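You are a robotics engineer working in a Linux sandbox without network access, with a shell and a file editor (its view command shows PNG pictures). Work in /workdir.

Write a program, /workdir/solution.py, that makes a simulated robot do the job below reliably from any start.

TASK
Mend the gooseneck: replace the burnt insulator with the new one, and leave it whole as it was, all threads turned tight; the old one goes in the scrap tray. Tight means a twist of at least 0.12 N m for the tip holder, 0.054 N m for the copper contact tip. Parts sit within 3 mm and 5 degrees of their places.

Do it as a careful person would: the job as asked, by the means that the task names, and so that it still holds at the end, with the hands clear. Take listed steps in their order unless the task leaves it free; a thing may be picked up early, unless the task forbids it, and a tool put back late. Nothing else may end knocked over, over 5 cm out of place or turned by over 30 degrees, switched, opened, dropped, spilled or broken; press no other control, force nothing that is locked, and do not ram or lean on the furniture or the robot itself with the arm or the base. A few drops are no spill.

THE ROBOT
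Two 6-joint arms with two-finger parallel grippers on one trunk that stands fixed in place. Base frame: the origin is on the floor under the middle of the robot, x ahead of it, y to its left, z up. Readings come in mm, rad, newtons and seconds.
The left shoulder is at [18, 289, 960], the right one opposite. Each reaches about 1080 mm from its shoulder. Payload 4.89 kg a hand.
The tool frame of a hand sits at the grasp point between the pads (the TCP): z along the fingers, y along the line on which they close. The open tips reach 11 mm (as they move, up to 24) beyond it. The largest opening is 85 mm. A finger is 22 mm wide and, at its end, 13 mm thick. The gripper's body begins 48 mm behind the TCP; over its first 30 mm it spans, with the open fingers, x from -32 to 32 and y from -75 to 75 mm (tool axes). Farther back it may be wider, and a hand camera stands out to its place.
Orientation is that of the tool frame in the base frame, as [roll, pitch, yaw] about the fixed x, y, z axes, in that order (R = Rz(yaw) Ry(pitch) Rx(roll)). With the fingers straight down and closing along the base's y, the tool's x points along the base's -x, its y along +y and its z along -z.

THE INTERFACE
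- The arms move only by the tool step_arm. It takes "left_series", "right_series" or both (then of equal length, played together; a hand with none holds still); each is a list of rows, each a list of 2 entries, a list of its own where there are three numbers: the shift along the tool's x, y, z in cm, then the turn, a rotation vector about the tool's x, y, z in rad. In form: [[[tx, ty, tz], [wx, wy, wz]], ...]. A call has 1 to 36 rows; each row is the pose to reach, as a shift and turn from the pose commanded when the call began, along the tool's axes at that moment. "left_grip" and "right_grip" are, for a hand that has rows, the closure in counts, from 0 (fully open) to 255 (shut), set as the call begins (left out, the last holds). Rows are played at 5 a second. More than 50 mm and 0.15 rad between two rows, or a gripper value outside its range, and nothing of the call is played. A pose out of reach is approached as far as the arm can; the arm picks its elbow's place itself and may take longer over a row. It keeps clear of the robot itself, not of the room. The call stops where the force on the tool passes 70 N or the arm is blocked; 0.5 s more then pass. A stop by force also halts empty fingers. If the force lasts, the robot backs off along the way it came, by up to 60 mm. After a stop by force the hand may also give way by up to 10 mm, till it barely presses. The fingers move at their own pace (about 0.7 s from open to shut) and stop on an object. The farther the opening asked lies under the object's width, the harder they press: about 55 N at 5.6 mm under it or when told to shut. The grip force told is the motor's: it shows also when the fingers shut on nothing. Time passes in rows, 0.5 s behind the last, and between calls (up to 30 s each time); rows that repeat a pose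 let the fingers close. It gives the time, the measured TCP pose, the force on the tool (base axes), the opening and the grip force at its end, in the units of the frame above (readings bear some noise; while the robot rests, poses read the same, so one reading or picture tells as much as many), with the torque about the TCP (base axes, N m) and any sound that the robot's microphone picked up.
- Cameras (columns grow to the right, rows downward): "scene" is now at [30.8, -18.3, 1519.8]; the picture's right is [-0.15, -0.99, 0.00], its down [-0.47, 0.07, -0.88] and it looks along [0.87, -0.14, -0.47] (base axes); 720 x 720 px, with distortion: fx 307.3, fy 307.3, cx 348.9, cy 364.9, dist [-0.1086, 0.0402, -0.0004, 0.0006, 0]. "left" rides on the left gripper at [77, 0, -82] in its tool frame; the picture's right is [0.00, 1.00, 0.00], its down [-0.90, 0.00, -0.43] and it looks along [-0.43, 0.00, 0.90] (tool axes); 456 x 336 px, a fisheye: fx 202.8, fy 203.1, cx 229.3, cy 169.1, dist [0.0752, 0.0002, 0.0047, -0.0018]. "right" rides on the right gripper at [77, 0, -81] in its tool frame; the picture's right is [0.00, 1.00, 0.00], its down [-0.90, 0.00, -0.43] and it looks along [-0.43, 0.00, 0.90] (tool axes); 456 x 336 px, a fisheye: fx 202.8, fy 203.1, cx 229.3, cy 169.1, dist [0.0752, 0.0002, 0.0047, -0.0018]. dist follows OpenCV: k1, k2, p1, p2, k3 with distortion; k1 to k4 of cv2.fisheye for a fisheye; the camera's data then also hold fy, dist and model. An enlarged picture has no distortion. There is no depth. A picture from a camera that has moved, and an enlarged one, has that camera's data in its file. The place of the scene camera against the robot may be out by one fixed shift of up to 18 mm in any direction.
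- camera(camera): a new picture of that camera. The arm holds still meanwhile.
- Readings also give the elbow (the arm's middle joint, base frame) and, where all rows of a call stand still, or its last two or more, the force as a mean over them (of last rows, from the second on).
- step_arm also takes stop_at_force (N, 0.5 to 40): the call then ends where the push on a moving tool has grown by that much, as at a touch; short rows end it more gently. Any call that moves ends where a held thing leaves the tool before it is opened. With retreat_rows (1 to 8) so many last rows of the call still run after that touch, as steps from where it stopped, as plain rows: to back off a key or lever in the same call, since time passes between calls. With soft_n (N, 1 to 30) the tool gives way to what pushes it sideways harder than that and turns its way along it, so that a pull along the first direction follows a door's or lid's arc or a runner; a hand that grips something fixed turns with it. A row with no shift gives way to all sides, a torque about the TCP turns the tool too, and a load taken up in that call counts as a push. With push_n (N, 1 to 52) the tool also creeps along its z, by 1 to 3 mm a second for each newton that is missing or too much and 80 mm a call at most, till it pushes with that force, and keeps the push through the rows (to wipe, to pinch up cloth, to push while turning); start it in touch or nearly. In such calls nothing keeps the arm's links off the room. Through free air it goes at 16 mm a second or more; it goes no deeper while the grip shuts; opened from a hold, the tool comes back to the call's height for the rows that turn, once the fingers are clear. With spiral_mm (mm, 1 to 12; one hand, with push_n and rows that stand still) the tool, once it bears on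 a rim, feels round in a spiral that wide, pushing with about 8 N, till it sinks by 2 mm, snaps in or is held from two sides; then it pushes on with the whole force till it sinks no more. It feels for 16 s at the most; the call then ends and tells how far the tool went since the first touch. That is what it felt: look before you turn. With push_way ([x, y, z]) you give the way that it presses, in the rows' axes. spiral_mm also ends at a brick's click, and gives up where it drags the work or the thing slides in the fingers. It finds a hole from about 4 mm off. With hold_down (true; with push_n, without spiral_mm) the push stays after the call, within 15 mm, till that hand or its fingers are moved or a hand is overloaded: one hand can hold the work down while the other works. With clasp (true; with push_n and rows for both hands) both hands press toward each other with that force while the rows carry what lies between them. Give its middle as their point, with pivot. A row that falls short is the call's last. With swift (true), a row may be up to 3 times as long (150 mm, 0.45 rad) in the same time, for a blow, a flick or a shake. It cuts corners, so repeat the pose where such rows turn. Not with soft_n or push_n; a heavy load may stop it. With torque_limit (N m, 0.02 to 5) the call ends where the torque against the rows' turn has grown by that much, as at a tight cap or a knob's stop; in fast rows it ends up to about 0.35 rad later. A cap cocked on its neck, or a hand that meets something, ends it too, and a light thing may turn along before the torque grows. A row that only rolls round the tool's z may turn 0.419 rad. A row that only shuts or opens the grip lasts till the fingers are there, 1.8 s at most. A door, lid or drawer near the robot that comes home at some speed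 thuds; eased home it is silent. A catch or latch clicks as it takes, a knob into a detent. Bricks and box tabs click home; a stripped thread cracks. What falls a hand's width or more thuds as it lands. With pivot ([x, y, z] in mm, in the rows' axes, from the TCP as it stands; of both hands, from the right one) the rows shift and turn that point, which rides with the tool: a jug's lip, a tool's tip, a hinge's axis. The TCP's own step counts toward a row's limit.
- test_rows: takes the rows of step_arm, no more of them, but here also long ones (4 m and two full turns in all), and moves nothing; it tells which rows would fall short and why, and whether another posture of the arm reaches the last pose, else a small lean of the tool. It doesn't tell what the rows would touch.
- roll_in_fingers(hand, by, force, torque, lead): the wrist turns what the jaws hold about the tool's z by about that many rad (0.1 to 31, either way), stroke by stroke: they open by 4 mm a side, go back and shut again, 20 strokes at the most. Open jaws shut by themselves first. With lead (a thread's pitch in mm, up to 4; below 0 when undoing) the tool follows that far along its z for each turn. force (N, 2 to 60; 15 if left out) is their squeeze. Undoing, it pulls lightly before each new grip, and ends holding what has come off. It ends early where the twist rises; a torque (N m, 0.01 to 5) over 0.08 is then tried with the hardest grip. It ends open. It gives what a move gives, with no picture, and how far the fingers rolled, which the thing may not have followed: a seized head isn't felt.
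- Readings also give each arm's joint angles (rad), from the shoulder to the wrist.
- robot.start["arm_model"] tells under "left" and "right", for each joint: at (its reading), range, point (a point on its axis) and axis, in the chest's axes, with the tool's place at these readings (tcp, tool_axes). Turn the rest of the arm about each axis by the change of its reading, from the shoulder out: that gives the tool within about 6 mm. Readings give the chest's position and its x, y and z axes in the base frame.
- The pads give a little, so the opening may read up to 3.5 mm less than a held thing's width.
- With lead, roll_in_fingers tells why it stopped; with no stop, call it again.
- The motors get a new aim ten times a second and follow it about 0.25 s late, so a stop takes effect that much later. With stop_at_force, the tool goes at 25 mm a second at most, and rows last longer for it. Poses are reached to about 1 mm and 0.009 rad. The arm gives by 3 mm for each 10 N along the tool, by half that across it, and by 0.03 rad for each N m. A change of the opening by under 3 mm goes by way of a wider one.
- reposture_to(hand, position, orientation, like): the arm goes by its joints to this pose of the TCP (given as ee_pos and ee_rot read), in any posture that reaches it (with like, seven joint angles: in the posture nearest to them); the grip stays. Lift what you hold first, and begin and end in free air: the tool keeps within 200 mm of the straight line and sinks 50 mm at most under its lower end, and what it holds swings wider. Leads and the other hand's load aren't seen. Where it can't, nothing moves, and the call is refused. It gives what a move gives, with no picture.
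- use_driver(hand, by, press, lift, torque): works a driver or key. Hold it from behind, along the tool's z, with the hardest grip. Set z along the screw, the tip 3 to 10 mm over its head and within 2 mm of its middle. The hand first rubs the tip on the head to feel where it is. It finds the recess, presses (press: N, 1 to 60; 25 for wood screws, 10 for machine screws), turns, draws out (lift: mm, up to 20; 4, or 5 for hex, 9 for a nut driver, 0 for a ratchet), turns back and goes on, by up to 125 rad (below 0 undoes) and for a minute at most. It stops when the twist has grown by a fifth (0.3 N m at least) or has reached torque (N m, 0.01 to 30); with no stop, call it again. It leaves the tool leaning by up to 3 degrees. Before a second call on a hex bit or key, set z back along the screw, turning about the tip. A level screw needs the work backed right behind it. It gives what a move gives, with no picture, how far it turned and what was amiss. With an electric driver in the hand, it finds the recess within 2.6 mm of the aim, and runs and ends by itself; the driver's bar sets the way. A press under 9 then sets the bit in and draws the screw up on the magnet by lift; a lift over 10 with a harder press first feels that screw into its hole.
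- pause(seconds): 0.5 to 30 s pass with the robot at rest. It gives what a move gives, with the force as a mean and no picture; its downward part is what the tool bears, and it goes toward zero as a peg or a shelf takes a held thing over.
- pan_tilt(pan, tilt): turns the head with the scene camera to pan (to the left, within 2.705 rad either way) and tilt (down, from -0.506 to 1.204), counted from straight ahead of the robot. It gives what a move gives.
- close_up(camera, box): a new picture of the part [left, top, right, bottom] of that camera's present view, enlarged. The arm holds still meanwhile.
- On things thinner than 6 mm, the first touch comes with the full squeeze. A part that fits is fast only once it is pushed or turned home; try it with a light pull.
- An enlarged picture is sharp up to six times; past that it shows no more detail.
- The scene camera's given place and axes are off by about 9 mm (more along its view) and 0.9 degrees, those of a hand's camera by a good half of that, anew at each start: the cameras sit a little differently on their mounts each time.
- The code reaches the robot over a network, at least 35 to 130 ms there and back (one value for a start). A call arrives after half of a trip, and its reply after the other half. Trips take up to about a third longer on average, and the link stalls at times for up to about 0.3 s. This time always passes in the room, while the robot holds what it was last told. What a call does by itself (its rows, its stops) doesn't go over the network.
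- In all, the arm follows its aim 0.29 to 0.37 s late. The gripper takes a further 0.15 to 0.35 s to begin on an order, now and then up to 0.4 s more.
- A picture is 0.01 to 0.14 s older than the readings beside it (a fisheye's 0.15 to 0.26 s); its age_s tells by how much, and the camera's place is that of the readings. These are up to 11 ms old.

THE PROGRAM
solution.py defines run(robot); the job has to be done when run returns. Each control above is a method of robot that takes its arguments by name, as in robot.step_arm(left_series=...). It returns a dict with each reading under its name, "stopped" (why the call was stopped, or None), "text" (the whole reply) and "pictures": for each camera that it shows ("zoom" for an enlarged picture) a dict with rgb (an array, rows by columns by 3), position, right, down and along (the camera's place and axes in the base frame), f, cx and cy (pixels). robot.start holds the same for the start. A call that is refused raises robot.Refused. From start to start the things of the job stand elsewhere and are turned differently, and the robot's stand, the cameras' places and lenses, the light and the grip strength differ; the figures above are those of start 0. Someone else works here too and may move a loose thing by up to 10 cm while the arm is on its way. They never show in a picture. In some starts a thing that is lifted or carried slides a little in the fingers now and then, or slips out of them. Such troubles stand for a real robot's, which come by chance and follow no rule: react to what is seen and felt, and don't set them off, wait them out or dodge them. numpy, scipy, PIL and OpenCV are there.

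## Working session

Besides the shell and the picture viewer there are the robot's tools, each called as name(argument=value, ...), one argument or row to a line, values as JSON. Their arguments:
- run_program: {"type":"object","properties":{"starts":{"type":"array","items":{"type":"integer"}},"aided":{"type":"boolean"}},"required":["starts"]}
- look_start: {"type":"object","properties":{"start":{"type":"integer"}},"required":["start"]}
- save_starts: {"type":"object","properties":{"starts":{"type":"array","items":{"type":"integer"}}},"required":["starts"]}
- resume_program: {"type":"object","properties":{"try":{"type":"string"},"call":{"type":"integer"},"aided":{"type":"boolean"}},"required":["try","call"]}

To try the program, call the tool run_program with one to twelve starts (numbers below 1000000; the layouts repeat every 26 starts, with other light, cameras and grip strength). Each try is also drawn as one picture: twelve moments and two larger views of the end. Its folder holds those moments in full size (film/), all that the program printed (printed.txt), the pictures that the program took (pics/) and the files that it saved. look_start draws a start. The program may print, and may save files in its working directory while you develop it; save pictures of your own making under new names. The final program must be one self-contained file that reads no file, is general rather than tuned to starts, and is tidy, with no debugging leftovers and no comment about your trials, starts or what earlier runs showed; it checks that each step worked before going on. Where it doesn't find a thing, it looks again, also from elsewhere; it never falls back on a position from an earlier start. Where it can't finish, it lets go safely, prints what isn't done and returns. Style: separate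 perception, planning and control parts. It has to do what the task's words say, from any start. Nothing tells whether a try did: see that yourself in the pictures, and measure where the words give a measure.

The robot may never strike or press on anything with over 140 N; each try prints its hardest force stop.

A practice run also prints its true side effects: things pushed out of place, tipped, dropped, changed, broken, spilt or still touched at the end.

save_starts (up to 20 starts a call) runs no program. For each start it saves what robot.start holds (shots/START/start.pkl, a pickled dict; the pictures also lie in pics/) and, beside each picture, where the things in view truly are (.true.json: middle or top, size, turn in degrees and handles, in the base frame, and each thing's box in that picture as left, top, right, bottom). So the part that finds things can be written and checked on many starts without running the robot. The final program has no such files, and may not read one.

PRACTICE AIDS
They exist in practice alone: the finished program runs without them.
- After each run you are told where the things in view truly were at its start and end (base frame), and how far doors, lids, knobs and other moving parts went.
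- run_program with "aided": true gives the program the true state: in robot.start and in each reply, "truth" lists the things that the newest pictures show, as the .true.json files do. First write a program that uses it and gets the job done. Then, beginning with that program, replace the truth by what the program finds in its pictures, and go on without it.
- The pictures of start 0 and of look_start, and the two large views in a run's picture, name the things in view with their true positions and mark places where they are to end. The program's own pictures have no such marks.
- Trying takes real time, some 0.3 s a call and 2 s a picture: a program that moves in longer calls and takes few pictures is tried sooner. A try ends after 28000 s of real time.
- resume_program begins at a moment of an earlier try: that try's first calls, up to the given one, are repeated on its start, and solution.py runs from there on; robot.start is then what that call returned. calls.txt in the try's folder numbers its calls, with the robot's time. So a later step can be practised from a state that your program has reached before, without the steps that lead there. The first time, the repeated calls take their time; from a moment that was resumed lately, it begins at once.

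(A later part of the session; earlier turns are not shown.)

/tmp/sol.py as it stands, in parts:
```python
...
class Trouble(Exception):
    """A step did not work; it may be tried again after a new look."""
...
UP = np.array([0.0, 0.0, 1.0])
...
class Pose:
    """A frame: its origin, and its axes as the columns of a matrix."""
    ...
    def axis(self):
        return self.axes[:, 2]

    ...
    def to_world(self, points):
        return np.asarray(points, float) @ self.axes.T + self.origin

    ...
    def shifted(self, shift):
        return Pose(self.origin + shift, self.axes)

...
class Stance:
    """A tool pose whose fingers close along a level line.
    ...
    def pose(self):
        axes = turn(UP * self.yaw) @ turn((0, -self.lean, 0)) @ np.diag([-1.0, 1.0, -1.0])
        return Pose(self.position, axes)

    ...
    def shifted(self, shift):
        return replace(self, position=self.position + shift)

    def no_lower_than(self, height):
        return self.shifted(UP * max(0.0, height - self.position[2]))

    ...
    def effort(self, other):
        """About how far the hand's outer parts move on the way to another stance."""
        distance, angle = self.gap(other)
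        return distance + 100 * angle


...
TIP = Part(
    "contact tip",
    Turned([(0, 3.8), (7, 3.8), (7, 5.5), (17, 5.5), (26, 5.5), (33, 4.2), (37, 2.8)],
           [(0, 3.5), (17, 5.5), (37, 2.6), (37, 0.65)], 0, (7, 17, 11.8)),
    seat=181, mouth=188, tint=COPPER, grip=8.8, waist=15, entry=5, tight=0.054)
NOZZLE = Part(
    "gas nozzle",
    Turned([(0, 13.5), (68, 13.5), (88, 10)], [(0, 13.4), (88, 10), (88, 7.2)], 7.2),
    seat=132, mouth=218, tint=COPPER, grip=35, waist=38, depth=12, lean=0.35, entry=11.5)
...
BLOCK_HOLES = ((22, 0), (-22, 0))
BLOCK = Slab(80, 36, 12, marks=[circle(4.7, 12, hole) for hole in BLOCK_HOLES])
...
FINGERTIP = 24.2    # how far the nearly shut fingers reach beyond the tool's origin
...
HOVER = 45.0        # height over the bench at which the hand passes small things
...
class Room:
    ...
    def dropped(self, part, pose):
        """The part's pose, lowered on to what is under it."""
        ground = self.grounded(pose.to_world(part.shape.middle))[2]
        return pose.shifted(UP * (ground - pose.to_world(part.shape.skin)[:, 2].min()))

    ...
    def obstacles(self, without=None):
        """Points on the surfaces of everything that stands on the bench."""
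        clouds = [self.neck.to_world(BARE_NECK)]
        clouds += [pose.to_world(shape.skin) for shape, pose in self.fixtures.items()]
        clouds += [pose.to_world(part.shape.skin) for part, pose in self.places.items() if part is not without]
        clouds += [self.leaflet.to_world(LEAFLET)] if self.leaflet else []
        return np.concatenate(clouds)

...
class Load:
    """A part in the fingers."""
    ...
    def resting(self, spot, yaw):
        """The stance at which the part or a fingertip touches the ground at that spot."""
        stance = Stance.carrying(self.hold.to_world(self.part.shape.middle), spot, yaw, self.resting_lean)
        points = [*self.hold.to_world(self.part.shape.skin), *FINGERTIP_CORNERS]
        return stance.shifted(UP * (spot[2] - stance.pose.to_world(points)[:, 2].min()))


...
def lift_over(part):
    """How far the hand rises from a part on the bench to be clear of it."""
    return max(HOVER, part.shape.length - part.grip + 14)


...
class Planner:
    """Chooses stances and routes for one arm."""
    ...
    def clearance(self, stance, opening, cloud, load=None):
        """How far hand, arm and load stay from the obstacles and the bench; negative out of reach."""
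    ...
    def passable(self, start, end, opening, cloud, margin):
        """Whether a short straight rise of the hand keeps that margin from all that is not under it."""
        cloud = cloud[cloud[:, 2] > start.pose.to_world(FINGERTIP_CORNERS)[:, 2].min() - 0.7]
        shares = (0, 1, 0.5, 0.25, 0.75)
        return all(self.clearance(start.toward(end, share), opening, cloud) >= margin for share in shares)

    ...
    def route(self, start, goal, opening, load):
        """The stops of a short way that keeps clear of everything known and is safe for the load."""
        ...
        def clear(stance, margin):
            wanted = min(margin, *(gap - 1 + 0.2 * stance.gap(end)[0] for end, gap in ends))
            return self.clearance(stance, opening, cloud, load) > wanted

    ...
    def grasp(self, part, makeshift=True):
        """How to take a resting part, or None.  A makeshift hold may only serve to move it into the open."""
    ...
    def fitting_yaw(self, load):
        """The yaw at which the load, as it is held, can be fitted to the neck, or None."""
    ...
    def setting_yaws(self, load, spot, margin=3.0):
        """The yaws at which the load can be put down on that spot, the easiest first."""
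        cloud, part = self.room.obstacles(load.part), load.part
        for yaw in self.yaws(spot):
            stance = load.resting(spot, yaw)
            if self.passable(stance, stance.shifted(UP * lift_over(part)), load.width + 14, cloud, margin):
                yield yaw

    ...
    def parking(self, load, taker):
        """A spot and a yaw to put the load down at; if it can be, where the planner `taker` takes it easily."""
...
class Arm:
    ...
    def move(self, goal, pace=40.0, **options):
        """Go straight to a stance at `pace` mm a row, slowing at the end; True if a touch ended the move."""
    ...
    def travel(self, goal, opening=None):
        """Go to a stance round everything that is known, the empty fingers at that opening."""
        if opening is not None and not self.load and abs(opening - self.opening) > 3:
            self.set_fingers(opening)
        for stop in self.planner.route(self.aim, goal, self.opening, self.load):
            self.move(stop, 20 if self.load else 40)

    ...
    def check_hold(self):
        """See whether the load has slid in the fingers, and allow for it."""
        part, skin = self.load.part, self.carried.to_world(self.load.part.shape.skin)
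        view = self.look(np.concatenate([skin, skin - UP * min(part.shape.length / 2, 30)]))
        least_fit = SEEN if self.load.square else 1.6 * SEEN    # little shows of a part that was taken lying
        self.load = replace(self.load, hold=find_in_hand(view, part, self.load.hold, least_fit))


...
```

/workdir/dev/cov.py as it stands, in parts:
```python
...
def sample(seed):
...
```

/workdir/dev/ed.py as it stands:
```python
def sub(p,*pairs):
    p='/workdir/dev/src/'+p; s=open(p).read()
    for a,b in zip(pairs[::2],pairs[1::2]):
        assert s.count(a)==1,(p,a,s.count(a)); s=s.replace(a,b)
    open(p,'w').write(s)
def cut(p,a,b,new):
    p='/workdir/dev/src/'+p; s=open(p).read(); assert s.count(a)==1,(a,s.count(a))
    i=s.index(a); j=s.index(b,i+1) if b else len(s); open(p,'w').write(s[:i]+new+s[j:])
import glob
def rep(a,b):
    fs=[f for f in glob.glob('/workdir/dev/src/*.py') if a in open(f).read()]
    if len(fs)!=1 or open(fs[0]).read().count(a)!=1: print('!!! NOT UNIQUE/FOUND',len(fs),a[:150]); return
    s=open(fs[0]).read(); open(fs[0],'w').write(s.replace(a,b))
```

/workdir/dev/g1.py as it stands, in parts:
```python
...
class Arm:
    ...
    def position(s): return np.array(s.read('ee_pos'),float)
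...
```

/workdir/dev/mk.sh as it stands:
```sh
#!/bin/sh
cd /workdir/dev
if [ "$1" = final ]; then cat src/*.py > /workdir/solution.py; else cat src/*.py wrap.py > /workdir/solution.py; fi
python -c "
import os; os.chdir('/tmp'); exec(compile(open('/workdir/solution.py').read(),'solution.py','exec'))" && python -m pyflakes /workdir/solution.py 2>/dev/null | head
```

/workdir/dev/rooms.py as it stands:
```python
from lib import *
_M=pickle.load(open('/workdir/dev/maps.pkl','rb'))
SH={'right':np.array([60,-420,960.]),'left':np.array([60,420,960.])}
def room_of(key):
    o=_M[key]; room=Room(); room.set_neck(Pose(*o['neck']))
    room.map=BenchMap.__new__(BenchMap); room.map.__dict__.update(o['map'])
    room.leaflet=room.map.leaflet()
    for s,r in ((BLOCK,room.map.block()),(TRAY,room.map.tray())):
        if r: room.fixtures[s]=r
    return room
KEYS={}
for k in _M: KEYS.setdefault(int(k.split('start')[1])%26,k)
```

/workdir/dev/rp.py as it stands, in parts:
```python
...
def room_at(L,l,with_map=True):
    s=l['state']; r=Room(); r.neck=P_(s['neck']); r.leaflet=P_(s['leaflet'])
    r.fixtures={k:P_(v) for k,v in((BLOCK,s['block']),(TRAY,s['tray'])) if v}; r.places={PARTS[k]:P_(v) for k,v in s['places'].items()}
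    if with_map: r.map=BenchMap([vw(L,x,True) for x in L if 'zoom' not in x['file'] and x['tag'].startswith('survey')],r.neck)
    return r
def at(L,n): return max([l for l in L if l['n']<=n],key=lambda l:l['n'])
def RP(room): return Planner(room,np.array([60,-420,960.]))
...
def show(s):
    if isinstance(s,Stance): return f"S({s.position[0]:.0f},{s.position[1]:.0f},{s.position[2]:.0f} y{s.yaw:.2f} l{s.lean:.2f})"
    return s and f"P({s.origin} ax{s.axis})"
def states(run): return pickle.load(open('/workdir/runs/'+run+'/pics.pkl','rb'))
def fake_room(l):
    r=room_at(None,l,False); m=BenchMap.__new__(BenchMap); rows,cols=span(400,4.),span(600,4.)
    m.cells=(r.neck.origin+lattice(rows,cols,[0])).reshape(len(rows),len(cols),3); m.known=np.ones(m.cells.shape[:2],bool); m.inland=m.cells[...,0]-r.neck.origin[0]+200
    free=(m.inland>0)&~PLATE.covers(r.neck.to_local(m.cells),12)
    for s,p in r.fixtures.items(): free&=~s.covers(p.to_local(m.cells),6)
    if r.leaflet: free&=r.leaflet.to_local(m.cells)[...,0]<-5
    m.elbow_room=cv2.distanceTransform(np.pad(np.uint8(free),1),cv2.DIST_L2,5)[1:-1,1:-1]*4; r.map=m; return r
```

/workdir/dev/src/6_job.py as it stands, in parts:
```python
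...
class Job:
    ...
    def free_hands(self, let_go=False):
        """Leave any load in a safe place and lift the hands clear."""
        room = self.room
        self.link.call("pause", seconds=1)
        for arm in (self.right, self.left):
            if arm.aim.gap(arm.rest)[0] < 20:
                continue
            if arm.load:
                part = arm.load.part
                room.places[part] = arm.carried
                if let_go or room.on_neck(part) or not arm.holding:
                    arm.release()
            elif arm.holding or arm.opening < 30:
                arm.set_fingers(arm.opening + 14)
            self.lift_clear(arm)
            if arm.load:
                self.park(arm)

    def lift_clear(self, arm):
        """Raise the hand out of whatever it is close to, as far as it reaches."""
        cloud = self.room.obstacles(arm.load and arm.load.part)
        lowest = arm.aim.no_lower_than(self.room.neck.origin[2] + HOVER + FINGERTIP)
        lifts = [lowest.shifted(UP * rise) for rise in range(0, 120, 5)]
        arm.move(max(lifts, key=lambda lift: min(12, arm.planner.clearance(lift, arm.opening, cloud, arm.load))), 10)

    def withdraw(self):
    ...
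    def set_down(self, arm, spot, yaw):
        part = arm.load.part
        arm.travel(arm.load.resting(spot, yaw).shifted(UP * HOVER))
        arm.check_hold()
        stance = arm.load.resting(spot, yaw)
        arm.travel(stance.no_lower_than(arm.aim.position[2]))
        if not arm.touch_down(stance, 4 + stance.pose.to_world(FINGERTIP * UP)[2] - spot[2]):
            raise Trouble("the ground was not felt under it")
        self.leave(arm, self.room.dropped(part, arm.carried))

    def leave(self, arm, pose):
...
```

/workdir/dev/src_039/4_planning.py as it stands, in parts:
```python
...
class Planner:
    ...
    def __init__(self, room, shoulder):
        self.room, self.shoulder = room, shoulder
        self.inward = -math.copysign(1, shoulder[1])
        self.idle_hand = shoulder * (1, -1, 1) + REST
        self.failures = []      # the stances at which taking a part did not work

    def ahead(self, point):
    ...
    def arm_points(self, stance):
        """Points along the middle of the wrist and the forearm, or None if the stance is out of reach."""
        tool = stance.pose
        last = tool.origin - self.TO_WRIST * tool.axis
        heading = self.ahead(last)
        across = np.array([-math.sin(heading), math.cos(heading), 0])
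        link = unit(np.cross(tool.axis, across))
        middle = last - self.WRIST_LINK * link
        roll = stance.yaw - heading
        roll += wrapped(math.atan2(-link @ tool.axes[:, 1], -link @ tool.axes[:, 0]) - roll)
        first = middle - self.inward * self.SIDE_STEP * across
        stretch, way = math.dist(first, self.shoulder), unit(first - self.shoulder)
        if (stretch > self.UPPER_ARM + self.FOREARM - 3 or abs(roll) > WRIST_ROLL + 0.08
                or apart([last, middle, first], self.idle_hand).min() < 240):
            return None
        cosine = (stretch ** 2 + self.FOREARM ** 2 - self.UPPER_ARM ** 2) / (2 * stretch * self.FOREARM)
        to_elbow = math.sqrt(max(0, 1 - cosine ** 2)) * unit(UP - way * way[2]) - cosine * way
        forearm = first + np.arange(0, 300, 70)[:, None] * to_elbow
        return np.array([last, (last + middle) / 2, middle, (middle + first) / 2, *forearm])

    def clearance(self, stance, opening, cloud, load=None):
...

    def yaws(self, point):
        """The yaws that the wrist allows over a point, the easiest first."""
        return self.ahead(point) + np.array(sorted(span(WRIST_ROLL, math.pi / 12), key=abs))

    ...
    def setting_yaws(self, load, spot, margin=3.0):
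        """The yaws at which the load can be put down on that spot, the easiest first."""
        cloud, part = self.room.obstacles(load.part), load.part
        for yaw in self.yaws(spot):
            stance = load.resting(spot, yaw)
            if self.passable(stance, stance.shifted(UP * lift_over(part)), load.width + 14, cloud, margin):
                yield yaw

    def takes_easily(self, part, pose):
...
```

View /workdir/runs/040_start428/film.png

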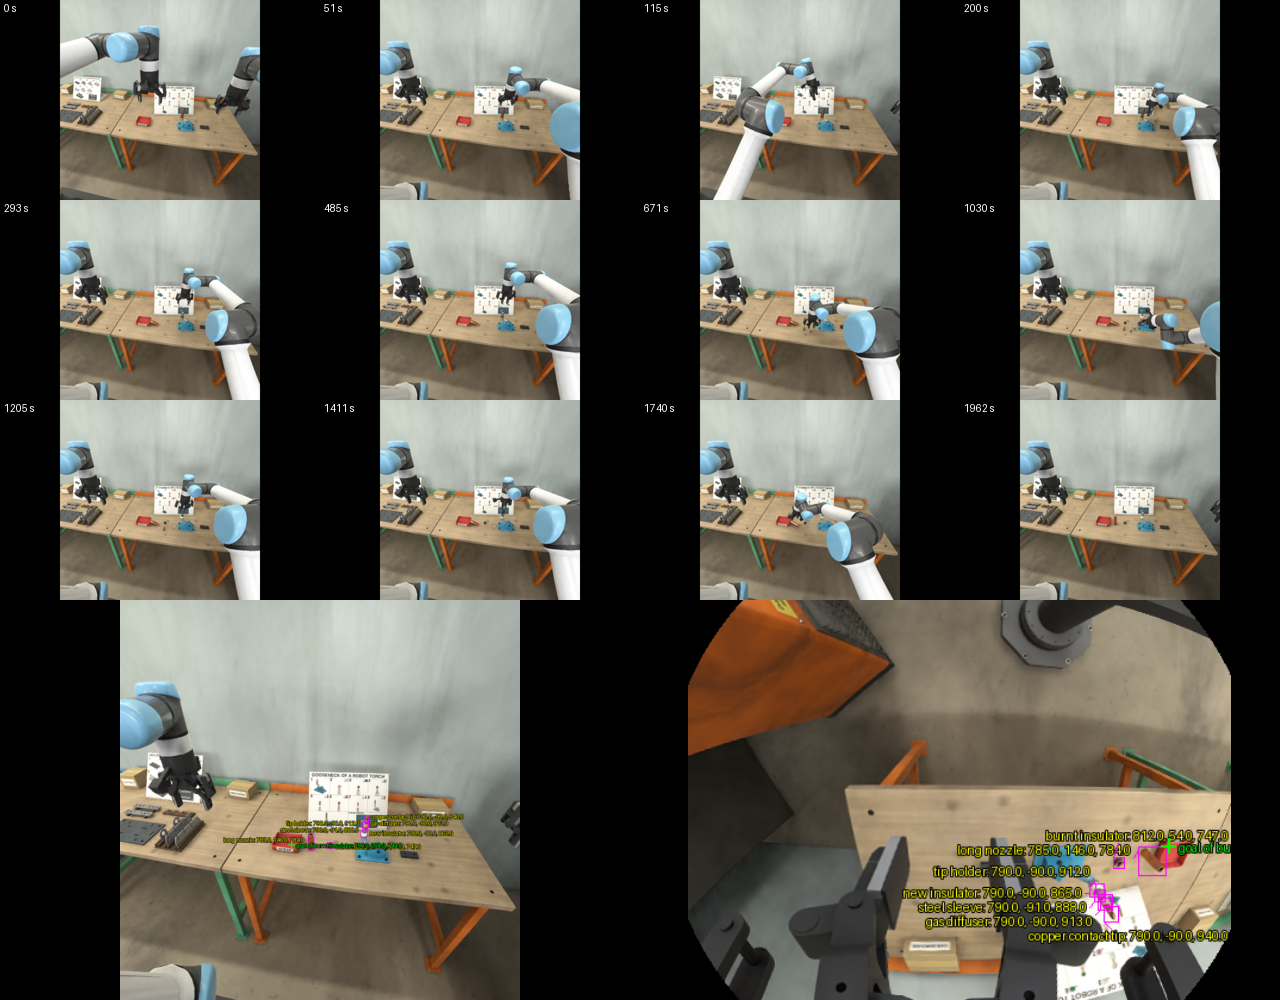

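```bash
cd /workdir/dev; cp -r src src_040; python - <<'E'
from ed import rep
rep("""        return np.array([last, (last + middle) / 2, middle, (middle + first) / 2, *forearm])
""","""        housing_ends = middle - 22 * link, first - self.inward * 22 * across
        return np.array([last, (last + middle) / 2, middle, (middle + first) / 2, *housing_ends, *forearm])
""")
rep("""        self.failures = []      # the stances at which taking a part did not work
""","""        self.failures = []      # the stances at which taking or putting down a part did not work
""")
rep("""    def yaws(self, point):
""","""    def ways_out(self, stance, opening, load):
        \"\"\"The nearest free stances straight over the hand and straight behind it; the one with the safer way first.\"\"\"
        cloud, ways = self.room.obstacles(load and load.part), []
        least_rise = max(0.0, self.room.neck.origin[2] + HOVER + FINGERTIP - stance.position[2])
        for way, doubt in ((UP, 0), (-stance.pose.axis, 5)):
            too_low = int(least_rise / way[2] / 5)
            stops = [stance.shifted(way * 5 * k) for k in range(1, too_low + 25)]
            gaps = np.array([min(12, self.clearance(stop, opening, cloud, load)) for stop in stops])
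            end = too_low + gaps[too_low:].argmax()
            ways.append((doubt + np.maximum(0, 3 - gaps[:end + 1]).sum(), stops[end]))
        return [stop for _, stop in sorted(ways, key=lambda way: way[0])]

    def yaws(self, point):
""")
rep("""            stance = load.resting(spot, yaw)
            if self.passable(stance, stance.shifted(UP * lift_over(part)), load.width + 14, cloud, margin):
""","""            stance = load.resting(spot, yaw)
            untried = all(stance.effort(failure) > 80 for failure in self.failures)
            if untried and self.passable(stance, stance.shifted(UP * lift_over(part)), load.width + 14, cloud, margin):
""")
rep("""        \"\"\"Raise the hand out of whatever it is close to, as far as it reaches.\"\"\"
        cloud = self.room.obstacles(arm.load and arm.load.part)
        lowest = arm.aim.no_lower_than(self.room.neck.origin[2] + HOVER + FINGERTIP)
        lifts = [lowest.shifted(UP * rise) for rise in range(0, 120, 5)]
        arm.move(max(lifts, key=lambda lift: min(12, arm.planner.clearance(lift, arm.opening, cloud, arm.load))), 10)
""","""        \"\"\"Take the hand out of whatever it is close to, stopping at a touch.\"\"\"
        if all(arm.move(goal, 10, stop_at_force=20) for goal in arm.planner.ways_out(arm.aim, arm.opening, arm.load)):
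            raise Trouble("the hand is caught")
""")
rep("""            elif arm.holding or arm.opening < 30:
""","""            elif arm.holding:
""")
rep("""        part = arm.load.part
        arm.travel(arm.load.resting(spot, yaw).shifted(UP * HOVER))
        arm.check_hold()
""","""        part, stance = arm.load.part, arm.load.resting(spot, yaw)
        arm.planner.failures.append(stance)
        arm.travel(stance.shifted(UP * HOVER))
        arm.check_hold()
""")
rep("""            raise Trouble("the ground was not felt under it")
""","""            raise Trouble("the ground was not felt under it")
        arm.planner.failures.clear()
""")
E
awk 'length>120' src/*.py; cat cov.py; cat > t34.py <<'E'
from rp import *
L=states('040_start425'); l=at(L,447); room=room_at(L,l,False); P=RP(room)
print(show(room.neck), {p.name:q.origin.round() for p,q in room.places.items()})
for s,op in ((Stance(np.array([778.3,-29.9,780.9]),-1.37,0.63),19),(Stance(np.array([780.8,-30.5,772.9]),-1.34,0.63),19.5),(Stance(np.array([777.1,-28.7,825.0]),-1.35,0.6),38)):
    print(show(s),[show(w) for w in P.ways_out(s,op,None)])
    cloud=room.obstacles()
    print([round(P.clearance(s.shifted(UP*d),op,cloud)) for d in range(0,120,10)],[round(P.clearance(s.shifted(-s.pose.axis*d),op,cloud)) for d in range(0,120,10)])
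L=states('040_start428'); l=at(L,913); room=fake_room(l); P=RP(room)
ld=l['state']['arms']['right']['load']; load=Load(NOZZLE,Pose(*ld[1]),ld[2])
s=load.resting(np.array([785.6,149.7,739.8]),-2.098); print(P.clearance(s,41,room.obstacles(NOZZLE)))
t=time.time(); spot,yaw=P.parking(load,P); print(spot,yaw,time.time()-t, P.clearance(load.resting(spot,yaw),41,room.obstacles(NOZZLE)))
E
python t34.py
```

```text
from rooms import *
from multiprocessing import Pool
BELOW={NEW:(),SEAL:(NEW,),SLEEVE:(NEW,SEAL),HOLDER:(NEW,SEAL,SLEEVE),DIFFUSER:(NEW,SEAL,SLEEVE,HOLDER),TIP:(NEW,SEAL,SLEEVE,HOLDER,DIFFUSER),NOZZLE:(NEW,SEAL,SLEEVE,HOLDER,DIFFUSER,TIP)}
PARTS=list(BELOW); ROOMS={}
def sample(seed):
    rng=np.random.default_rng(seed); lay=rng.choice(sorted(KEYS)); part=PARTS[rng.integers(7)]
    r=ROOMS.get(lay) or ROOMS.setdefault(lay,room_of(KEYS[lay])); r.places={p:r.seat(p) for p in BELOW[part]}
    cloud=r.obstacles()
    while True:
        xy=r.neck.origin+np.r_[rng.normal(0,60,2),0]
        tilt=math.pi/2 if rng.random()<(0.9 if part in(TIP,HOLDER,NOZZLE) else 0.45) else 0
        axes=turn(UP*rng.uniform(0,7))@turn((0,tilt,0))
        pose=r.dropped(part,Pose(xy-axes@part.shape.middle,axes)); skin=pose.to_world(part.shape.skin)
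        g=r.grounded(skin)[:,2]
        if (skin[:,2]<g-0.5).any() or not len(r.open_ground(part,xy[None])): continue
        if KDTree(cloud[cloud[:,2]>skin[:,2].min()+0.5]).query(skin)[0].min()<4: continue
        l=r.neck.to_local(skin)
        if ((l[:,0]>42)&(l[:,0]<114)&(l[:,1]>-30)&(l[:,1]<24)).any(): continue
        r.places[part]=pose; return lay,r,part,pose
def test(seed):
    lay,r,part,pose=sample(seed); t=time.process_time(); res=0
    for k,(mk,side) in enumerate(((False,'right'),(False,'left'),(True,'right'),(True,'left'))):
        if Planner(r,SH[side]).grasp(part,mk): res=k+1; break
    return seed,lay,part.name,(pose.to_world(part.shape.middle)-r.neck.origin),pose.axis,res,time.process_time()-t
if __name__=='__main__':
    with Pool(2) as p: out=p.map(test,range(int(sys.argv[1])),chunksize=5)
    pickle.dump(out,open('/tmp/cov.pkl','wb'))
    print(np.bincount([o[5] for o in out]),'cpu max',max(o[6] for o in out))
    for o in out:
        if not o[5]: print(o[0],'lay',o[1],o[2],o[3].round(0),'axis',o[4].round(2))
P([789.86 -40.45 739.59] ax[0. 0. 1.]) {'burnt insulator': array([714., 150., 740.]), 'tip holder': array([678., -17., 740.]), 'new insulator': array([790., -40., 858.]), 'gas nozzle': array([775., 200., 751.]), 'contact tip': array([777., -20., 754.]), 'gas diffuser': array([752.,  49., 744.]), 'steel sleeve': array([788.,  22., 748.]), 'green ring': array([773.,  -5., 749.])}
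S(778,-30,781 y-1.37 l0.63) ['S(774,-10,809 y-1.37 l0.63)', 'S(778,-30,896 y-1.37 l0.63)']
[-1, -3, -4, -6, -5, -6, -5, -3, -3, -3, -3, -3] [-1, 1, 7, 12, 16, 20, 23, 24, 24, 27, 30, 30]
S(781,-30,773 y-1.34 l0.63) ['S(775,-5,809 y-1.34 l0.63)', 'S(781,-30,898 y-1.34 l0.63)']
[-2, -3, -5, -5, -6, -6, -6, -4, -3, -3, -3, -3] [-2, -2, 4, 12, 16, 20, 25, 28, 28, 28, 30, 30]
S(777,-29,825 y-1.35 l0.60) ['S(769,7,879 y-1.35 l0.60)', 'S(777,-29,945 y-1.35 l0.60)']
[-5, -5, -3, -3, -2, -2, -2, -2, 1, 1, 1, 6] [-5, -2, 1, 1, 1, 6, 11, 16, 22, 30, 30, 30]
-11.231501971106468
[725.64 113.71 739.79] -1.8380644335035004 0.5072240829467773 3.1302118525654805
```

```bash
cd /workdir/dev; cat > chain.py <<'E'
from cov import *
def chain(seed):
    lay,r,part,pose=sample(seed); t=time.process_time(); R,Lp=Planner(r,SH['right']),Planner(r,SH['left']); out=[]
    if abs(pose.axis[2])>0.9: return None
    try:
        for k in range(5):
            g=None
            for mk,P in ((False,R),(False,Lp),(True,R),(True,Lp)):
                g=P.grasp(part,mk)
                if g: break
            if not g: out.append('NOGRASP'); break
            if P is R and R.fitting_yaw(g.load) is not None: out.append('ok'); break
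            if part is TIP and not g.load.turns_left:
                b=r.fixtures[BLOCK]; done=False
                for h in BLOCK_HOLES:
                    foot=b.to_world((*h,5))
                    if next(P.setting_yaws(g.load,foot,-1.5),None) is not None: r.places[part]=Pose(foot); done=True; break
                if done: out.append('block'); continue
            spot,yaw=P.parking(g.load,R); s=g.load.resting(spot,yaw)
            P.route(g.hover,s.shifted(UP*HOVER),g.load.width,g.load)
            r.places[part]=r.dropped(part,s.pose@g.load.hold); out.append(f"{'R' if P is R else 'L'}{g.stance.lean:.1f}>{s.lean:.1f}")
        else: out.append('LOOP')
    except Trouble as e: out.append('TROUBLE '+str(e))
    return seed,int(lay),part.name,out,round(time.process_time()-t)
if __name__=='__main__':
    with Pool(2) as p:
        for o in p.imap(chain,range(int(sys.argv[1]))):
            if o: print(*o,flush=True)
E
time timeout 400 python chain.py 70
```

```text
0 22 gas diffuser ['R-1.1>0.5', 'ok'] 4
2 22 green ring ['R0.4>0.0', 'L0.4>-1.1', 'ok'] 6
4 17 gas nozzle ['R0.0>0.0', 'R0.4>-1.1', 'ok'] 6
5 16 contact tip ['R0.2>0.2', 'R0.0>0.0', 'R0.4>-1.1', 'ok'] 7
6 11 tip holder ['R0.0>0.0', 'R0.4>-1.1', 'ok'] 8
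7 24 gas diffuser ['L-1.1>0.0', 'R0.4>-1.1', 'ok'] 17
9 9 gas nozzle ['L0.4>-1.1', 'ok'] 3
10 18 gas nozzle ['R0.4>-1.1', 'ok'] 3
11 3 new insulator ['R-0.4>0.0', 'R0.4>-1.1', 'ok'] 5
12 15 green ring ['R-1.1>0.5', 'ok'] 2
13 23 gas nozzle ['L-1.1>0.5', 'ok'] 1
14 3 contact tip ['R-0.8>0.0', 'R0.4>-1.1', 'ok'] 9
16 13 tip holder ['R-0.8>0.0', 'L0.4>-1.1', 'ok'] 5
17 18 contact tip ['R-1.1>0.0', 'R0.4>-1.1', 'ok'] 6
18 23 steel sleeve ['R-0.9>0.7', 'ok'] 3
19 14 steel sleeve ['R0.2>0.0', 'R0.4>-1.1', 'ok'] 5
21 6 contact tip ['block', 'ok'] 1
23 0 gas diffuser ['R0.6>-0.9', 'ok'] 8
26 22 tip holder ['R0.4>-1.1', 'ok'] 1
27 0 gas diffuser ['R-0.8>-0.8', 'R0.4>-1.1', 'ok'] 9
28 16 contact tip ['block', 'ok'] 5
29 24 new insulator ['R-1.1>0.0', 'L0.4>-1.1', 'ok'] 7
33 23 tip holder ['NOGRASP'] 5
36 8 green ring ['R-1.1>0.5', 'ok'] 4
37 3 gas diffuser ['R0.4>-1.1', 'ok'] 3
38 5 tip holder ['R0.0>0.0', 'R0.4>-1.1', 'ok'] 7
39 25 tip holder ['R0.4>-1.1', 'ok'] 1
40 13 contact tip ['R0.2>0.0', 'R0.0>0.0', 'R0.4>-1.1', 'ok'] 5
41 16 gas nozzle ['R0.0>0.0', 'R0.4>-1.1', 'ok'] 3
42 2 contact tip ['R-0.6>-0.6', 'R0.4>-1.1', 'ok'] 12
45 24 gas diffuser ['R-0.2>0.0', 'R0.4>-1.1', 'ok'] 10
46 12 gas nozzle ['R-1.1>0.5', 'ok'] 5
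47 2 contact tip ['L0.4>-1.1', 'ok'] 2
52 25 gas diffuser ['R0.6>-0.9', 'ok'] 8
55 25 contact tip ['R0.4>-1.1', 'ok'] 1
56 8 contact tip ['R0.0>0.0', 'R0.4>-1.1', 'ok'] 4
57 1 gas diffuser ['R0.4>-1.1', 'ok'] 2
58 12 steel sleeve ['R0.2>0.0', 'R0.4>-1.1', 'ok'] 8
59 19 gas diffuser ['R-0.6>0.0', 'R0.4>-1.1', 'ok'] 5
62 11 gas diffuser ['R-1.1>0.5', 'ok'] 1
63 11 tip holder ['R-0.2>-0.2', 'R0.4>-1.1', 'ok'] 6
64 12 gas nozzle ['R-0.6>-0.6', 'R0.4>-1.1', 'ok'] 6
66 24 gas nozzle ['NOGRASP'] 4
67 19 steel sleeve ['R-1.1>0.0', 'R0.4>-1.1', 'ok'] 10
68 12 tip holder ['R0.0>0.0', 'R0.4>-1.1', 'ok'] 5
real	2m39.503s
user	5m5.442s
sys	0m2.145s
```

```bash
cd /workdir/dev; ./mk.sh final; cp ../solution.py final_041.py; ./mk.sh; grep -n "_DROPS =" ../solution.py | cut -c1-200
```

```text
2083:_VERBOSE = False; _DROPS = 1 / 800
```

run_program(
  starts=[425,428,436,437,438,439,440,441,442,443,444,445],
  aided=true,
)

```text
start 425: the program ran to its end; ended at 3035 s after 1339 calls; force stops 0; side effects: none; picture: runs/041_start425/film.png
truly, at the start (base frame, mm): new insulator middle [800.0, -356.0, 747.0], turned -107.0 degrees; long nozzle middle [790.0, -40.0, 916.0], turned -90.0 degrees; burnt insulator middle [790.0, -40.0, 865.0], turned -90.0 degrees; neck scrap top [769.0, 58.0, 744.0], turned -164.0 degrees
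truly, at the end (base frame, mm): new insulator middle [790.0, -40.0, 865.0], turned -88.0 degrees; green seal ring middle [796.0, -33.0, 758.0], turned 70.0 degrees; steel sleeve middle [678.0, 236.0, 748.0], turned -58.0 degrees; gas diffuser middle [690.0, -244.0, 747.0], turned -104.0 degrees; tip holder middle [677.0, 138.0, 756.0], turned -177.0 degrees; copper contact tip middle [774.0, -37.0, 754.0], turned -7.0 degrees; long nozzle middle [765.0, 187.0, 784.0], turned -77.0 degrees; burnt insulator middle [678.0, -185.0, 747.0], turned -99.0 degrees; neck scrap top [769.0, 58.0, 744.0], turned -163.0 degrees
While trying to take off the gas nozzle: it slipped out of the fingers.
While trying to take off the contact tip: it slipped out of the fingers.
While trying to take off the steel sleeve: it slipped out of the fingers.
While trying to take off the green ring: it slipped out of the fingers.
While trying to fit the green ring: the fingers cannot get at it.
While trying to fit the green ring: the fingers cannot get at it.
While trying to fit the green ring: the fingers cannot get at it.
While trying to fit the green ring: the fingers cannot get at it.
While trying to fit the green ring: the fingers cannot get at it.
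While trying to fit the green ring: the fingers cannot get at it.
While trying to fit the green ring: the fingers cannot get at it.
While trying to fit the green ring: the fingers cannot get at it.
While trying to fit the green ring: the fingers cannot get at it.
While trying to fit the green ring: the fingers cannot get at it.
While trying to fit the green ring: the fingers cannot get at it.
While trying to fit the green ring: the fingers cannot get at it.
Stopped: could not fit the green ring. Not done: fit the green ring; fit the steel sleeve; fit the tip holder; fit the gas diffuser; fit the contact tip; fit the gas nozzle; scrap the burnt insulator.

start 428: the program ran to its end; ended at 2221 s after 1070 calls; force stops 0; side effects: none; picture: runs/041_start428/film.png
truly, at the start (base frame, mm): new insulator middle [871.0, -141.0, 747.0], turned 149.0 degrees; long nozzle middle [790.0, -90.0, 916.0], turned -90.0 degrees; burnt insulator middle [790.0, -90.0, 865.0], turned -90.0 degrees; neck scrap top [790.0, 260.0, 744.0], turned -90.0 degrees
truly, at the end (base frame, mm): new insulator middle [790.0, -90.0, 865.0], turned -14.0 degrees; long nozzle middle [789.0, -91.0, 917.0], turned 15.0 degrees; burnt insulator middle [788.0, 261.0, 751.0], turned -67.0 degrees; neck scrap top [790.0, 260.0, 744.0], turned -90.0 degrees
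While trying to take off the gas nozzle: it slipped out of the fingers.
While trying to take off the gas diffuser: it slipped out of the fingers.
While trying to take off the green ring: it slipped out of the fingers.
While trying to fit the green ring: the hand met something on its way down.
While trying to fit the green ring: the hand met something on its way down.
While trying to fit the green ring: it slipped out of the fingers.
The tip holder took a twist of 0.28 N m; it needs 0.12 N m.
While trying to fit the gas diffuser: it is not where it was.
The contact tip took a twist of 0.18 N m; it needs 0.054 N m.
While trying to fit the gas nozzle: it slipped out of the fingers.
While trying to fit the gas nozzle: it slipped out of the fingers.
While trying to fit the gas nozzle: it is not where it was.
While trying to fit the gas nozzle: it is not seen on its seat.
Done: the neck is whole and tight, and the burnt insulator is in the scrap tray.

start 436: the program ran to its end; ended at 1504 s after 809 calls; force stops 0; side effects: none; picture: runs/041_start436/film.png
truly, at the start (base frame, mm): new insulator middle [646.0, -447.0, 747.0], turned -28.0 degrees; long nozzle middle [790.0, -190.0, 916.0], turned -90.0 degrees; burnt insulator middle [790.0, -190.0, 865.0], turned -90.0 degrees; neck scrap top [790.0, 160.0, 744.0], turned -90.0 degrees
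truly, at the end (base frame, mm): new insulator middle [790.0, -190.0, 865.0], turned -11.0 degrees; long nozzle middle [790.0, -190.0, 916.0], turned -90.0 degrees; burnt insulator middle [791.0, 159.0, 751.0], turned -68.0 degrees; neck scrap top [790.0, 160.0, 744.0], turned -90.0 degrees
While trying to take off the steel sleeve: it slipped out of the fingers.
While trying to fit the new insulator: it slipped out of the fingers.
While trying to fit the green ring: it slipped out of the fingers.
While trying to fit the steel sleeve: it slipped out of the fingers.
While trying to fit the steel sleeve: it slipped out of the fingers.
The tip holder took a twist of 0.29 N m; it needs 0.12 N m.
The contact tip took a twist of 0.16 N m; it needs 0.054 N m.
Done: the neck is whole and tight, and the burnt insulator is in the scrap tray.

start 437: the program ran to its end; ended at 1957 s after 1041 calls; force stops 0; side effects: none; picture: runs/041_start437/film.png
truly, at the start (base frame, mm): new insulator middle [784.0, -422.0, 747.0], turned 40.0 degrees; long nozzle middle [840.0, -190.0, 916.0], turned -90.0 degrees; burnt insulator middle [840.0, -190.0, 865.0], turned -90.0 degrees; neck scrap top [840.0, 160.0, 744.0], turned -90.0 degrees
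truly, at the end (base frame, mm): new insulator middle [840.0, -190.0, 865.0], turned 50.0 degrees; long nozzle middle [840.0, -190.0, 916.0], turned -90.0 degrees; burnt insulator middle [842.0, 160.0, 751.0], turned -69.0 degrees; neck scrap top [840.0, 160.0, 744.0], turned -90.0 degrees
While trying to take off the contact tip: it slipped out of the fingers.
While trying to take off the tip holder: it slipped out of the fingers.
While trying to take off the steel sleeve: it slipped out of the fingers.
While trying to take off the burnt insulator: it slipped out of the fingers.
While trying to fit the new insulator: it slipped out of the fingers.
The tip holder took a twist of 0.27 N m; it needs 0.12 N m.
While trying to fit the contact tip: it slipped out of the fingers.
While trying to fit the contact tip: it slipped out of the fingers.
The contact tip took a twist of 0.21 N m; it needs 0.054 N m.
Done: the neck is whole and tight, and the burnt insulator is in the scrap tray.

start 438: the program ran to its end; ended at 2093 s after 1061 calls; force stops 0; side effects: none; picture: runs/041_start438/film.png
truly, at the start (base frame, mm): new insulator middle [705.0, -148.0, 747.0], turned 79.0 degrees; long nozzle middle [840.0, -40.0, 916.0], turned -90.0 degrees; burnt insulator middle [840.0, -40.0, 865.0], turned -90.0 degrees; neck scrap top [840.0, 310.0, 744.0], turned -90.0 degrees
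truly, at the end (base frame, mm): new insulator middle [840.0, -40.0, 865.0], turned 85.0 degrees; long nozzle middle [840.0, -40.0, 916.0], turned 70.0 degrees; burnt insulator middle [842.0, 309.0, 751.0], turned -17.0 degrees; neck scrap top [840.0, 310.0, 744.0], turned -90.0 degrees
While trying to take off the gas nozzle: it slipped out of the fingers.
While trying to take off the contact tip: it slipped out of the fingers.
While trying to take off the tip holder: it slipped out of the fingers.
While trying to take off the steel sleeve: it slipped out of the fingers.
While trying to fit the new insulator: it slipped out of the fingers.
While trying to move the contact tip aside: it slipped out of the fingers.
While trying to move the contact tip aside: the fingers did not close on it.
While trying to fit the tip holder: it slipped out of the fingers.
The tip holder took a twist of 0.24 N m; it needs 0.12 N m.
The contact tip took a twist of 0.19 N m; it needs 0.054 N m.
While trying to fit the gas nozzle: it slipped out of the fingers.
While trying to scrap the burnt insulator: it slipped out of the fingers.
Done: the neck is whole and tight, and the burnt insulator is in the scrap tray.

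start 439: the program ran to its end; ended at 1629 s after 814 calls; force stops 0; side effects: none; picture: runs/041_start439/film.png
truly, at the start (base frame, mm): new insulator middle [801.0, -371.0, 747.0], turned -87.0 degrees; long nozzle middle [840.0, -90.0, 916.0], turned -90.0 degrees; burnt insulator middle [840.0, -90.0, 865.0], turned -90.0 degrees; neck scrap top [840.0, 260.0, 744.0], turned -90.0 degrees
truly, at the end (base frame, mm): new insulator middle [840.0, -90.0, 865.0], turned -67.0 degrees; long nozzle middle [841.0, -90.0, 916.0], turned 49.0 degrees; burnt insulator middle [841.0, 260.0, 751.0], turned -8.0 degrees; neck scrap top [840.0, 260.0, 744.0], turned -90.0 degrees
While trying to take off the gas nozzle: it slipped out of the fingers.
While trying to take off the contact tip: it slipped out of the fingers.
While trying to take off the gas diffuser: it slipped out of the fingers.
While trying to take off the tip holder: it slipped out of the fingers.
The tip holder took a twist of 0.28 N m; it needs 0.12 N m.
While trying to fit the gas diffuser: it slipped out of the fingers.
The contact tip took a twist of 0.24 N m; it needs 0.054 N m.
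While trying to scrap the burnt insulator: it slipped out of the fingers.
Done: the neck is whole and tight, and the burnt insulator is in the scrap tray.

start 440: the program ran to its end; ended at 1598 s after 890 calls; force stops 0; side effects: none; picture: runs/041_start440/film.png
truly, at the start (base frame, mm): new insulator middle [717.0, -296.0, 747.0], turned 7.0 degrees; long nozzle middle [790.0, -40.0, 916.0], turned -90.0 degrees; burnt insulator middle [790.0, -40.0, 865.0], turned -90.0 degrees; neck scrap top [790.0, 310.0, 744.0], turned -90.0 degrees
truly, at the end (base frame, mm): new insulator middle [790.0, -40.0, 865.0], turned 23.0 degrees; long nozzle middle [790.0, -40.0, 916.0], turned -90.0 degrees; burnt insulator middle [791.0, 313.0, 751.0], turned -67.0 degrees; neck scrap top [790.0, 310.0, 744.0], turned -90.0 degrees
While trying to take off the contact tip: it slipped out of the fingers.
While trying to take off the tip holder: it slipped out of the fingers.
While trying to take off the steel sleeve: it slipped out of the fingers.
While trying to fit the tip holder: it slipped out of the fingers.
While trying to fit the tip holder: it slipped out of the fingers.
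The tip holder took a twist of 0.26 N m; it needs 0.12 N m.
The contact tip took a twist of 0.23 N m; it needs 0.054 N m.
Done: the neck is whole and tight, and the burnt insulator is in the scrap tray.

start 441: the program ran to its end; ended at 2260 s after 982 calls; force stops 0; side effects: neck tip on the floor; picture: runs/041_start441/film.png
truly, at the start (base frame, mm): new insulator middle [661.0, -292.0, 747.0], turned -135.0 degrees; long nozzle middle [790.0, -140.0, 916.0], turned -90.0 degrees; burnt insulator middle [790.0, -140.0, 865.0], turned -90.0 degrees; neck scrap top [790.0, 210.0, 744.0], turned -90.0 degrees
truly, at the end (base frame, mm): new insulator middle [790.0, -140.0, 865.0], turned -151.0 degrees; steel sleeve middle [790.0, -140.0, 888.0], turned -107.0 degrees; gas diffuser middle [790.0, -140.0, 913.0], turned -99.0 degrees; tip holder middle [790.0, -140.0, 912.0], turned -78.0 degrees; copper contact tip middle [520.0, -25.0, 6.0], turned 99.0 degrees; long nozzle middle [727.0, 93.0, 784.0], turned -88.0 degrees; burnt insulator middle [810.0, -20.0, 747.0], turned -84.0 degrees; neck scrap top [790.0, 210.0, 744.0], turned -90.0 degrees
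While trying to take off the gas nozzle: it slipped out of the fingers.
While trying to take off the contact tip: it slipped out of the fingers.
While trying to fit the new insulator: it slipped out of the fingers.
The tip holder took a twist of 0.28 N m; it needs 0.12 N m.
While trying to fit the contact tip: it slipped out of the fingers.
Stopped: the contact tip is nowhere to be seen. Not done: fit the contact tip; fit the gas nozzle; scrap the burnt insulator.

start 442: the program ran to its end; ended at 1817 s after 955 calls; force stops 0; side effects: none; picture: runs/041_start442/film.png
truly, at the start (base frame, mm): new insulator middle [793.0, -211.0, 747.0], turned -23.0 degrees; long nozzle middle [890.0, -140.0, 916.0], turned -90.0 degrees; burnt insulator middle [890.0, -140.0, 865.0], turned -90.0 degrees; neck scrap top [890.0, 210.0, 744.0], turned -90.0 degrees
truly, at the end (base frame, mm): new insulator middle [890.0, -140.0, 865.0], turned -22.0 degrees; long nozzle middle [891.0, -140.0, 916.0], turned 98.0 degrees; burnt insulator middle [889.0, 211.0, 751.0], turned -53.0 degrees; neck scrap top [890.0, 210.0, 744.0], turned -90.0 degrees
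While trying to take off the gas nozzle: it slipped out of the fingers.
While trying to take off the tip holder: it slipped out of the fingers.
The tip holder took a twist of 0.33 N m; it needs 0.12 N m.
While trying to fit the gas diffuser: it is not where it was.
The contact tip took a twist of 0.18 N m; it needs 0.054 N m.
While trying to fit the gas nozzle: it slipped out of the fingers.
While trying to fit the gas nozzle: there is no clear way for the arm.
While trying to fit the gas nozzle: there is no clear way for the arm.
While trying to fit the gas nozzle: there is no clear way for the arm.
While trying to fit the gas nozzle: there is no clear way for the arm.
While trying to fit the gas nozzle: there is no clear way for the arm.
Done: the neck is whole and tight, and the burnt insulator is in the scrap tray.

start 443: the program ran to its end; ended at 2157 s after 1072 calls; force stops 0; side effects: none; picture: runs/041_start443/film.png
truly, at the start (base frame, mm): new insulator middle [840.0, -123.0, 747.0], turned 68.0 degrees; long nozzle middle [790.0, -190.0, 916.0], turned -90.0 degrees; burnt insulator middle [790.0, -190.0, 865.0], turned -90.0 degrees; neck scrap top [790.0, 160.0, 744.0], turned -90.0 degrees
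truly, at the end (base frame, mm): new insulator middle [790.0, -191.0, 865.0], turned -49.0 degrees; long nozzle middle [791.0, -190.0, 916.0], turned -100.0 degrees; burnt insulator middle [790.0, 155.0, 751.0], turned -67.0 degrees; neck scrap top [790.0, 160.0, 744.0], turned -90.0 degrees
While trying to take off the gas nozzle: it slipped out of the fingers.
While trying to take off the steel sleeve: it slipped out of the fingers.
While trying to take off the green ring: it slipped out of the fingers.
While trying to fit the new insulator: it slipped out of the fingers.
While trying to move the steel sleeve aside: it slipped out of the fingers.
The tip holder took a twist of 0.30 N m; it needs 0.12 N m.
The contact tip took a twist of 0.18 N m; it needs 0.054 N m.
Done: the neck is whole and tight, and the burnt insulator is in the scrap tray.

start 444: the program ran to its end; ended at 1409 s after 777 calls; force stops 0; side effects: none; picture: runs/041_start444/film.png
truly, at the start (base frame, mm): new insulator middle [759.0, -380.0, 747.0], turned -120.0 degrees; long nozzle middle [790.0, -40.0, 916.0], turned -90.0 degrees; burnt insulator middle [790.0, -40.0, 865.0], turned -90.0 degrees; neck scrap top [790.0, 310.0, 744.0], turned -90.0 degrees
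truly, at the end (base frame, mm): new insulator middle [790.0, -40.0, 865.0], turned -95.0 degrees; long nozzle middle [791.0, -40.0, 916.0], turned -90.0 degrees; burnt insulator middle [791.0, 309.0, 751.0], turned -71.0 degrees; neck scrap top [790.0, 310.0, 744.0], turned -90.0 degrees
While trying to take off the burnt insulator: it slipped out of the fingers.
While trying to fit the new insulator: it slipped out of the fingers.
While trying to fit the tip holder: it slipped out of the fingers.
The tip holder took a twist of 0.23 N m; it needs 0.12 N m.
While trying to fit the gas diffuser: it is not where it was.
The contact tip took a twist of 0.20 N m; it needs 0.054 N m.
Done: the neck is whole and tight, and the burnt insulator is in the scrap tray.

start 445: the program ran to its end; ended at 1652 s after 905 calls; force stops 0; side effects: none; picture: runs/041_start445/film.png
truly, at the start (base frame, mm): new insulator middle [775.0, -255.0, 747.0], turned -144.0 degrees; long nozzle middle [890.0, -140.0, 916.0], turned -90.0 degrees; burnt insulator middle [890.0, -140.0, 865.0], turned -90.0 degrees; neck scrap top [890.0, 210.0, 744.0], turned -90.0 degrees
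truly, at the end (base frame, mm): new insulator middle [890.0, -140.0, 865.0], turned -139.0 degrees; long nozzle middle [891.0, -140.0, 917.0], turned -98.0 degrees; burnt insulator middle [887.0, 207.0, 751.0], turned -63.0 degrees; neck scrap top [890.0, 210.0, 744.0], turned -90.0 degrees
While trying to take off the gas diffuser: it slipped out of the fingers.
While trying to take off the green ring: it slipped out of the fingers.
The tip holder took a twist of 0.29 N m; it needs 0.12 N m.
While trying to fit the contact tip: it slipped out of the fingers.
While trying to fit the contact tip: it slipped out of the fingers.
While trying to fit the contact tip: it slipped out of the fingers.
The contact tip took a twist of 0.25 N m; it needs 0.054 N m.
While trying to fit the gas nozzle: it is not seen on its seat.
While trying to scrap the burnt insulator: it is not where it was.
Done: the neck is whole and tight, and the burnt insulator is in the scrap tray.
```

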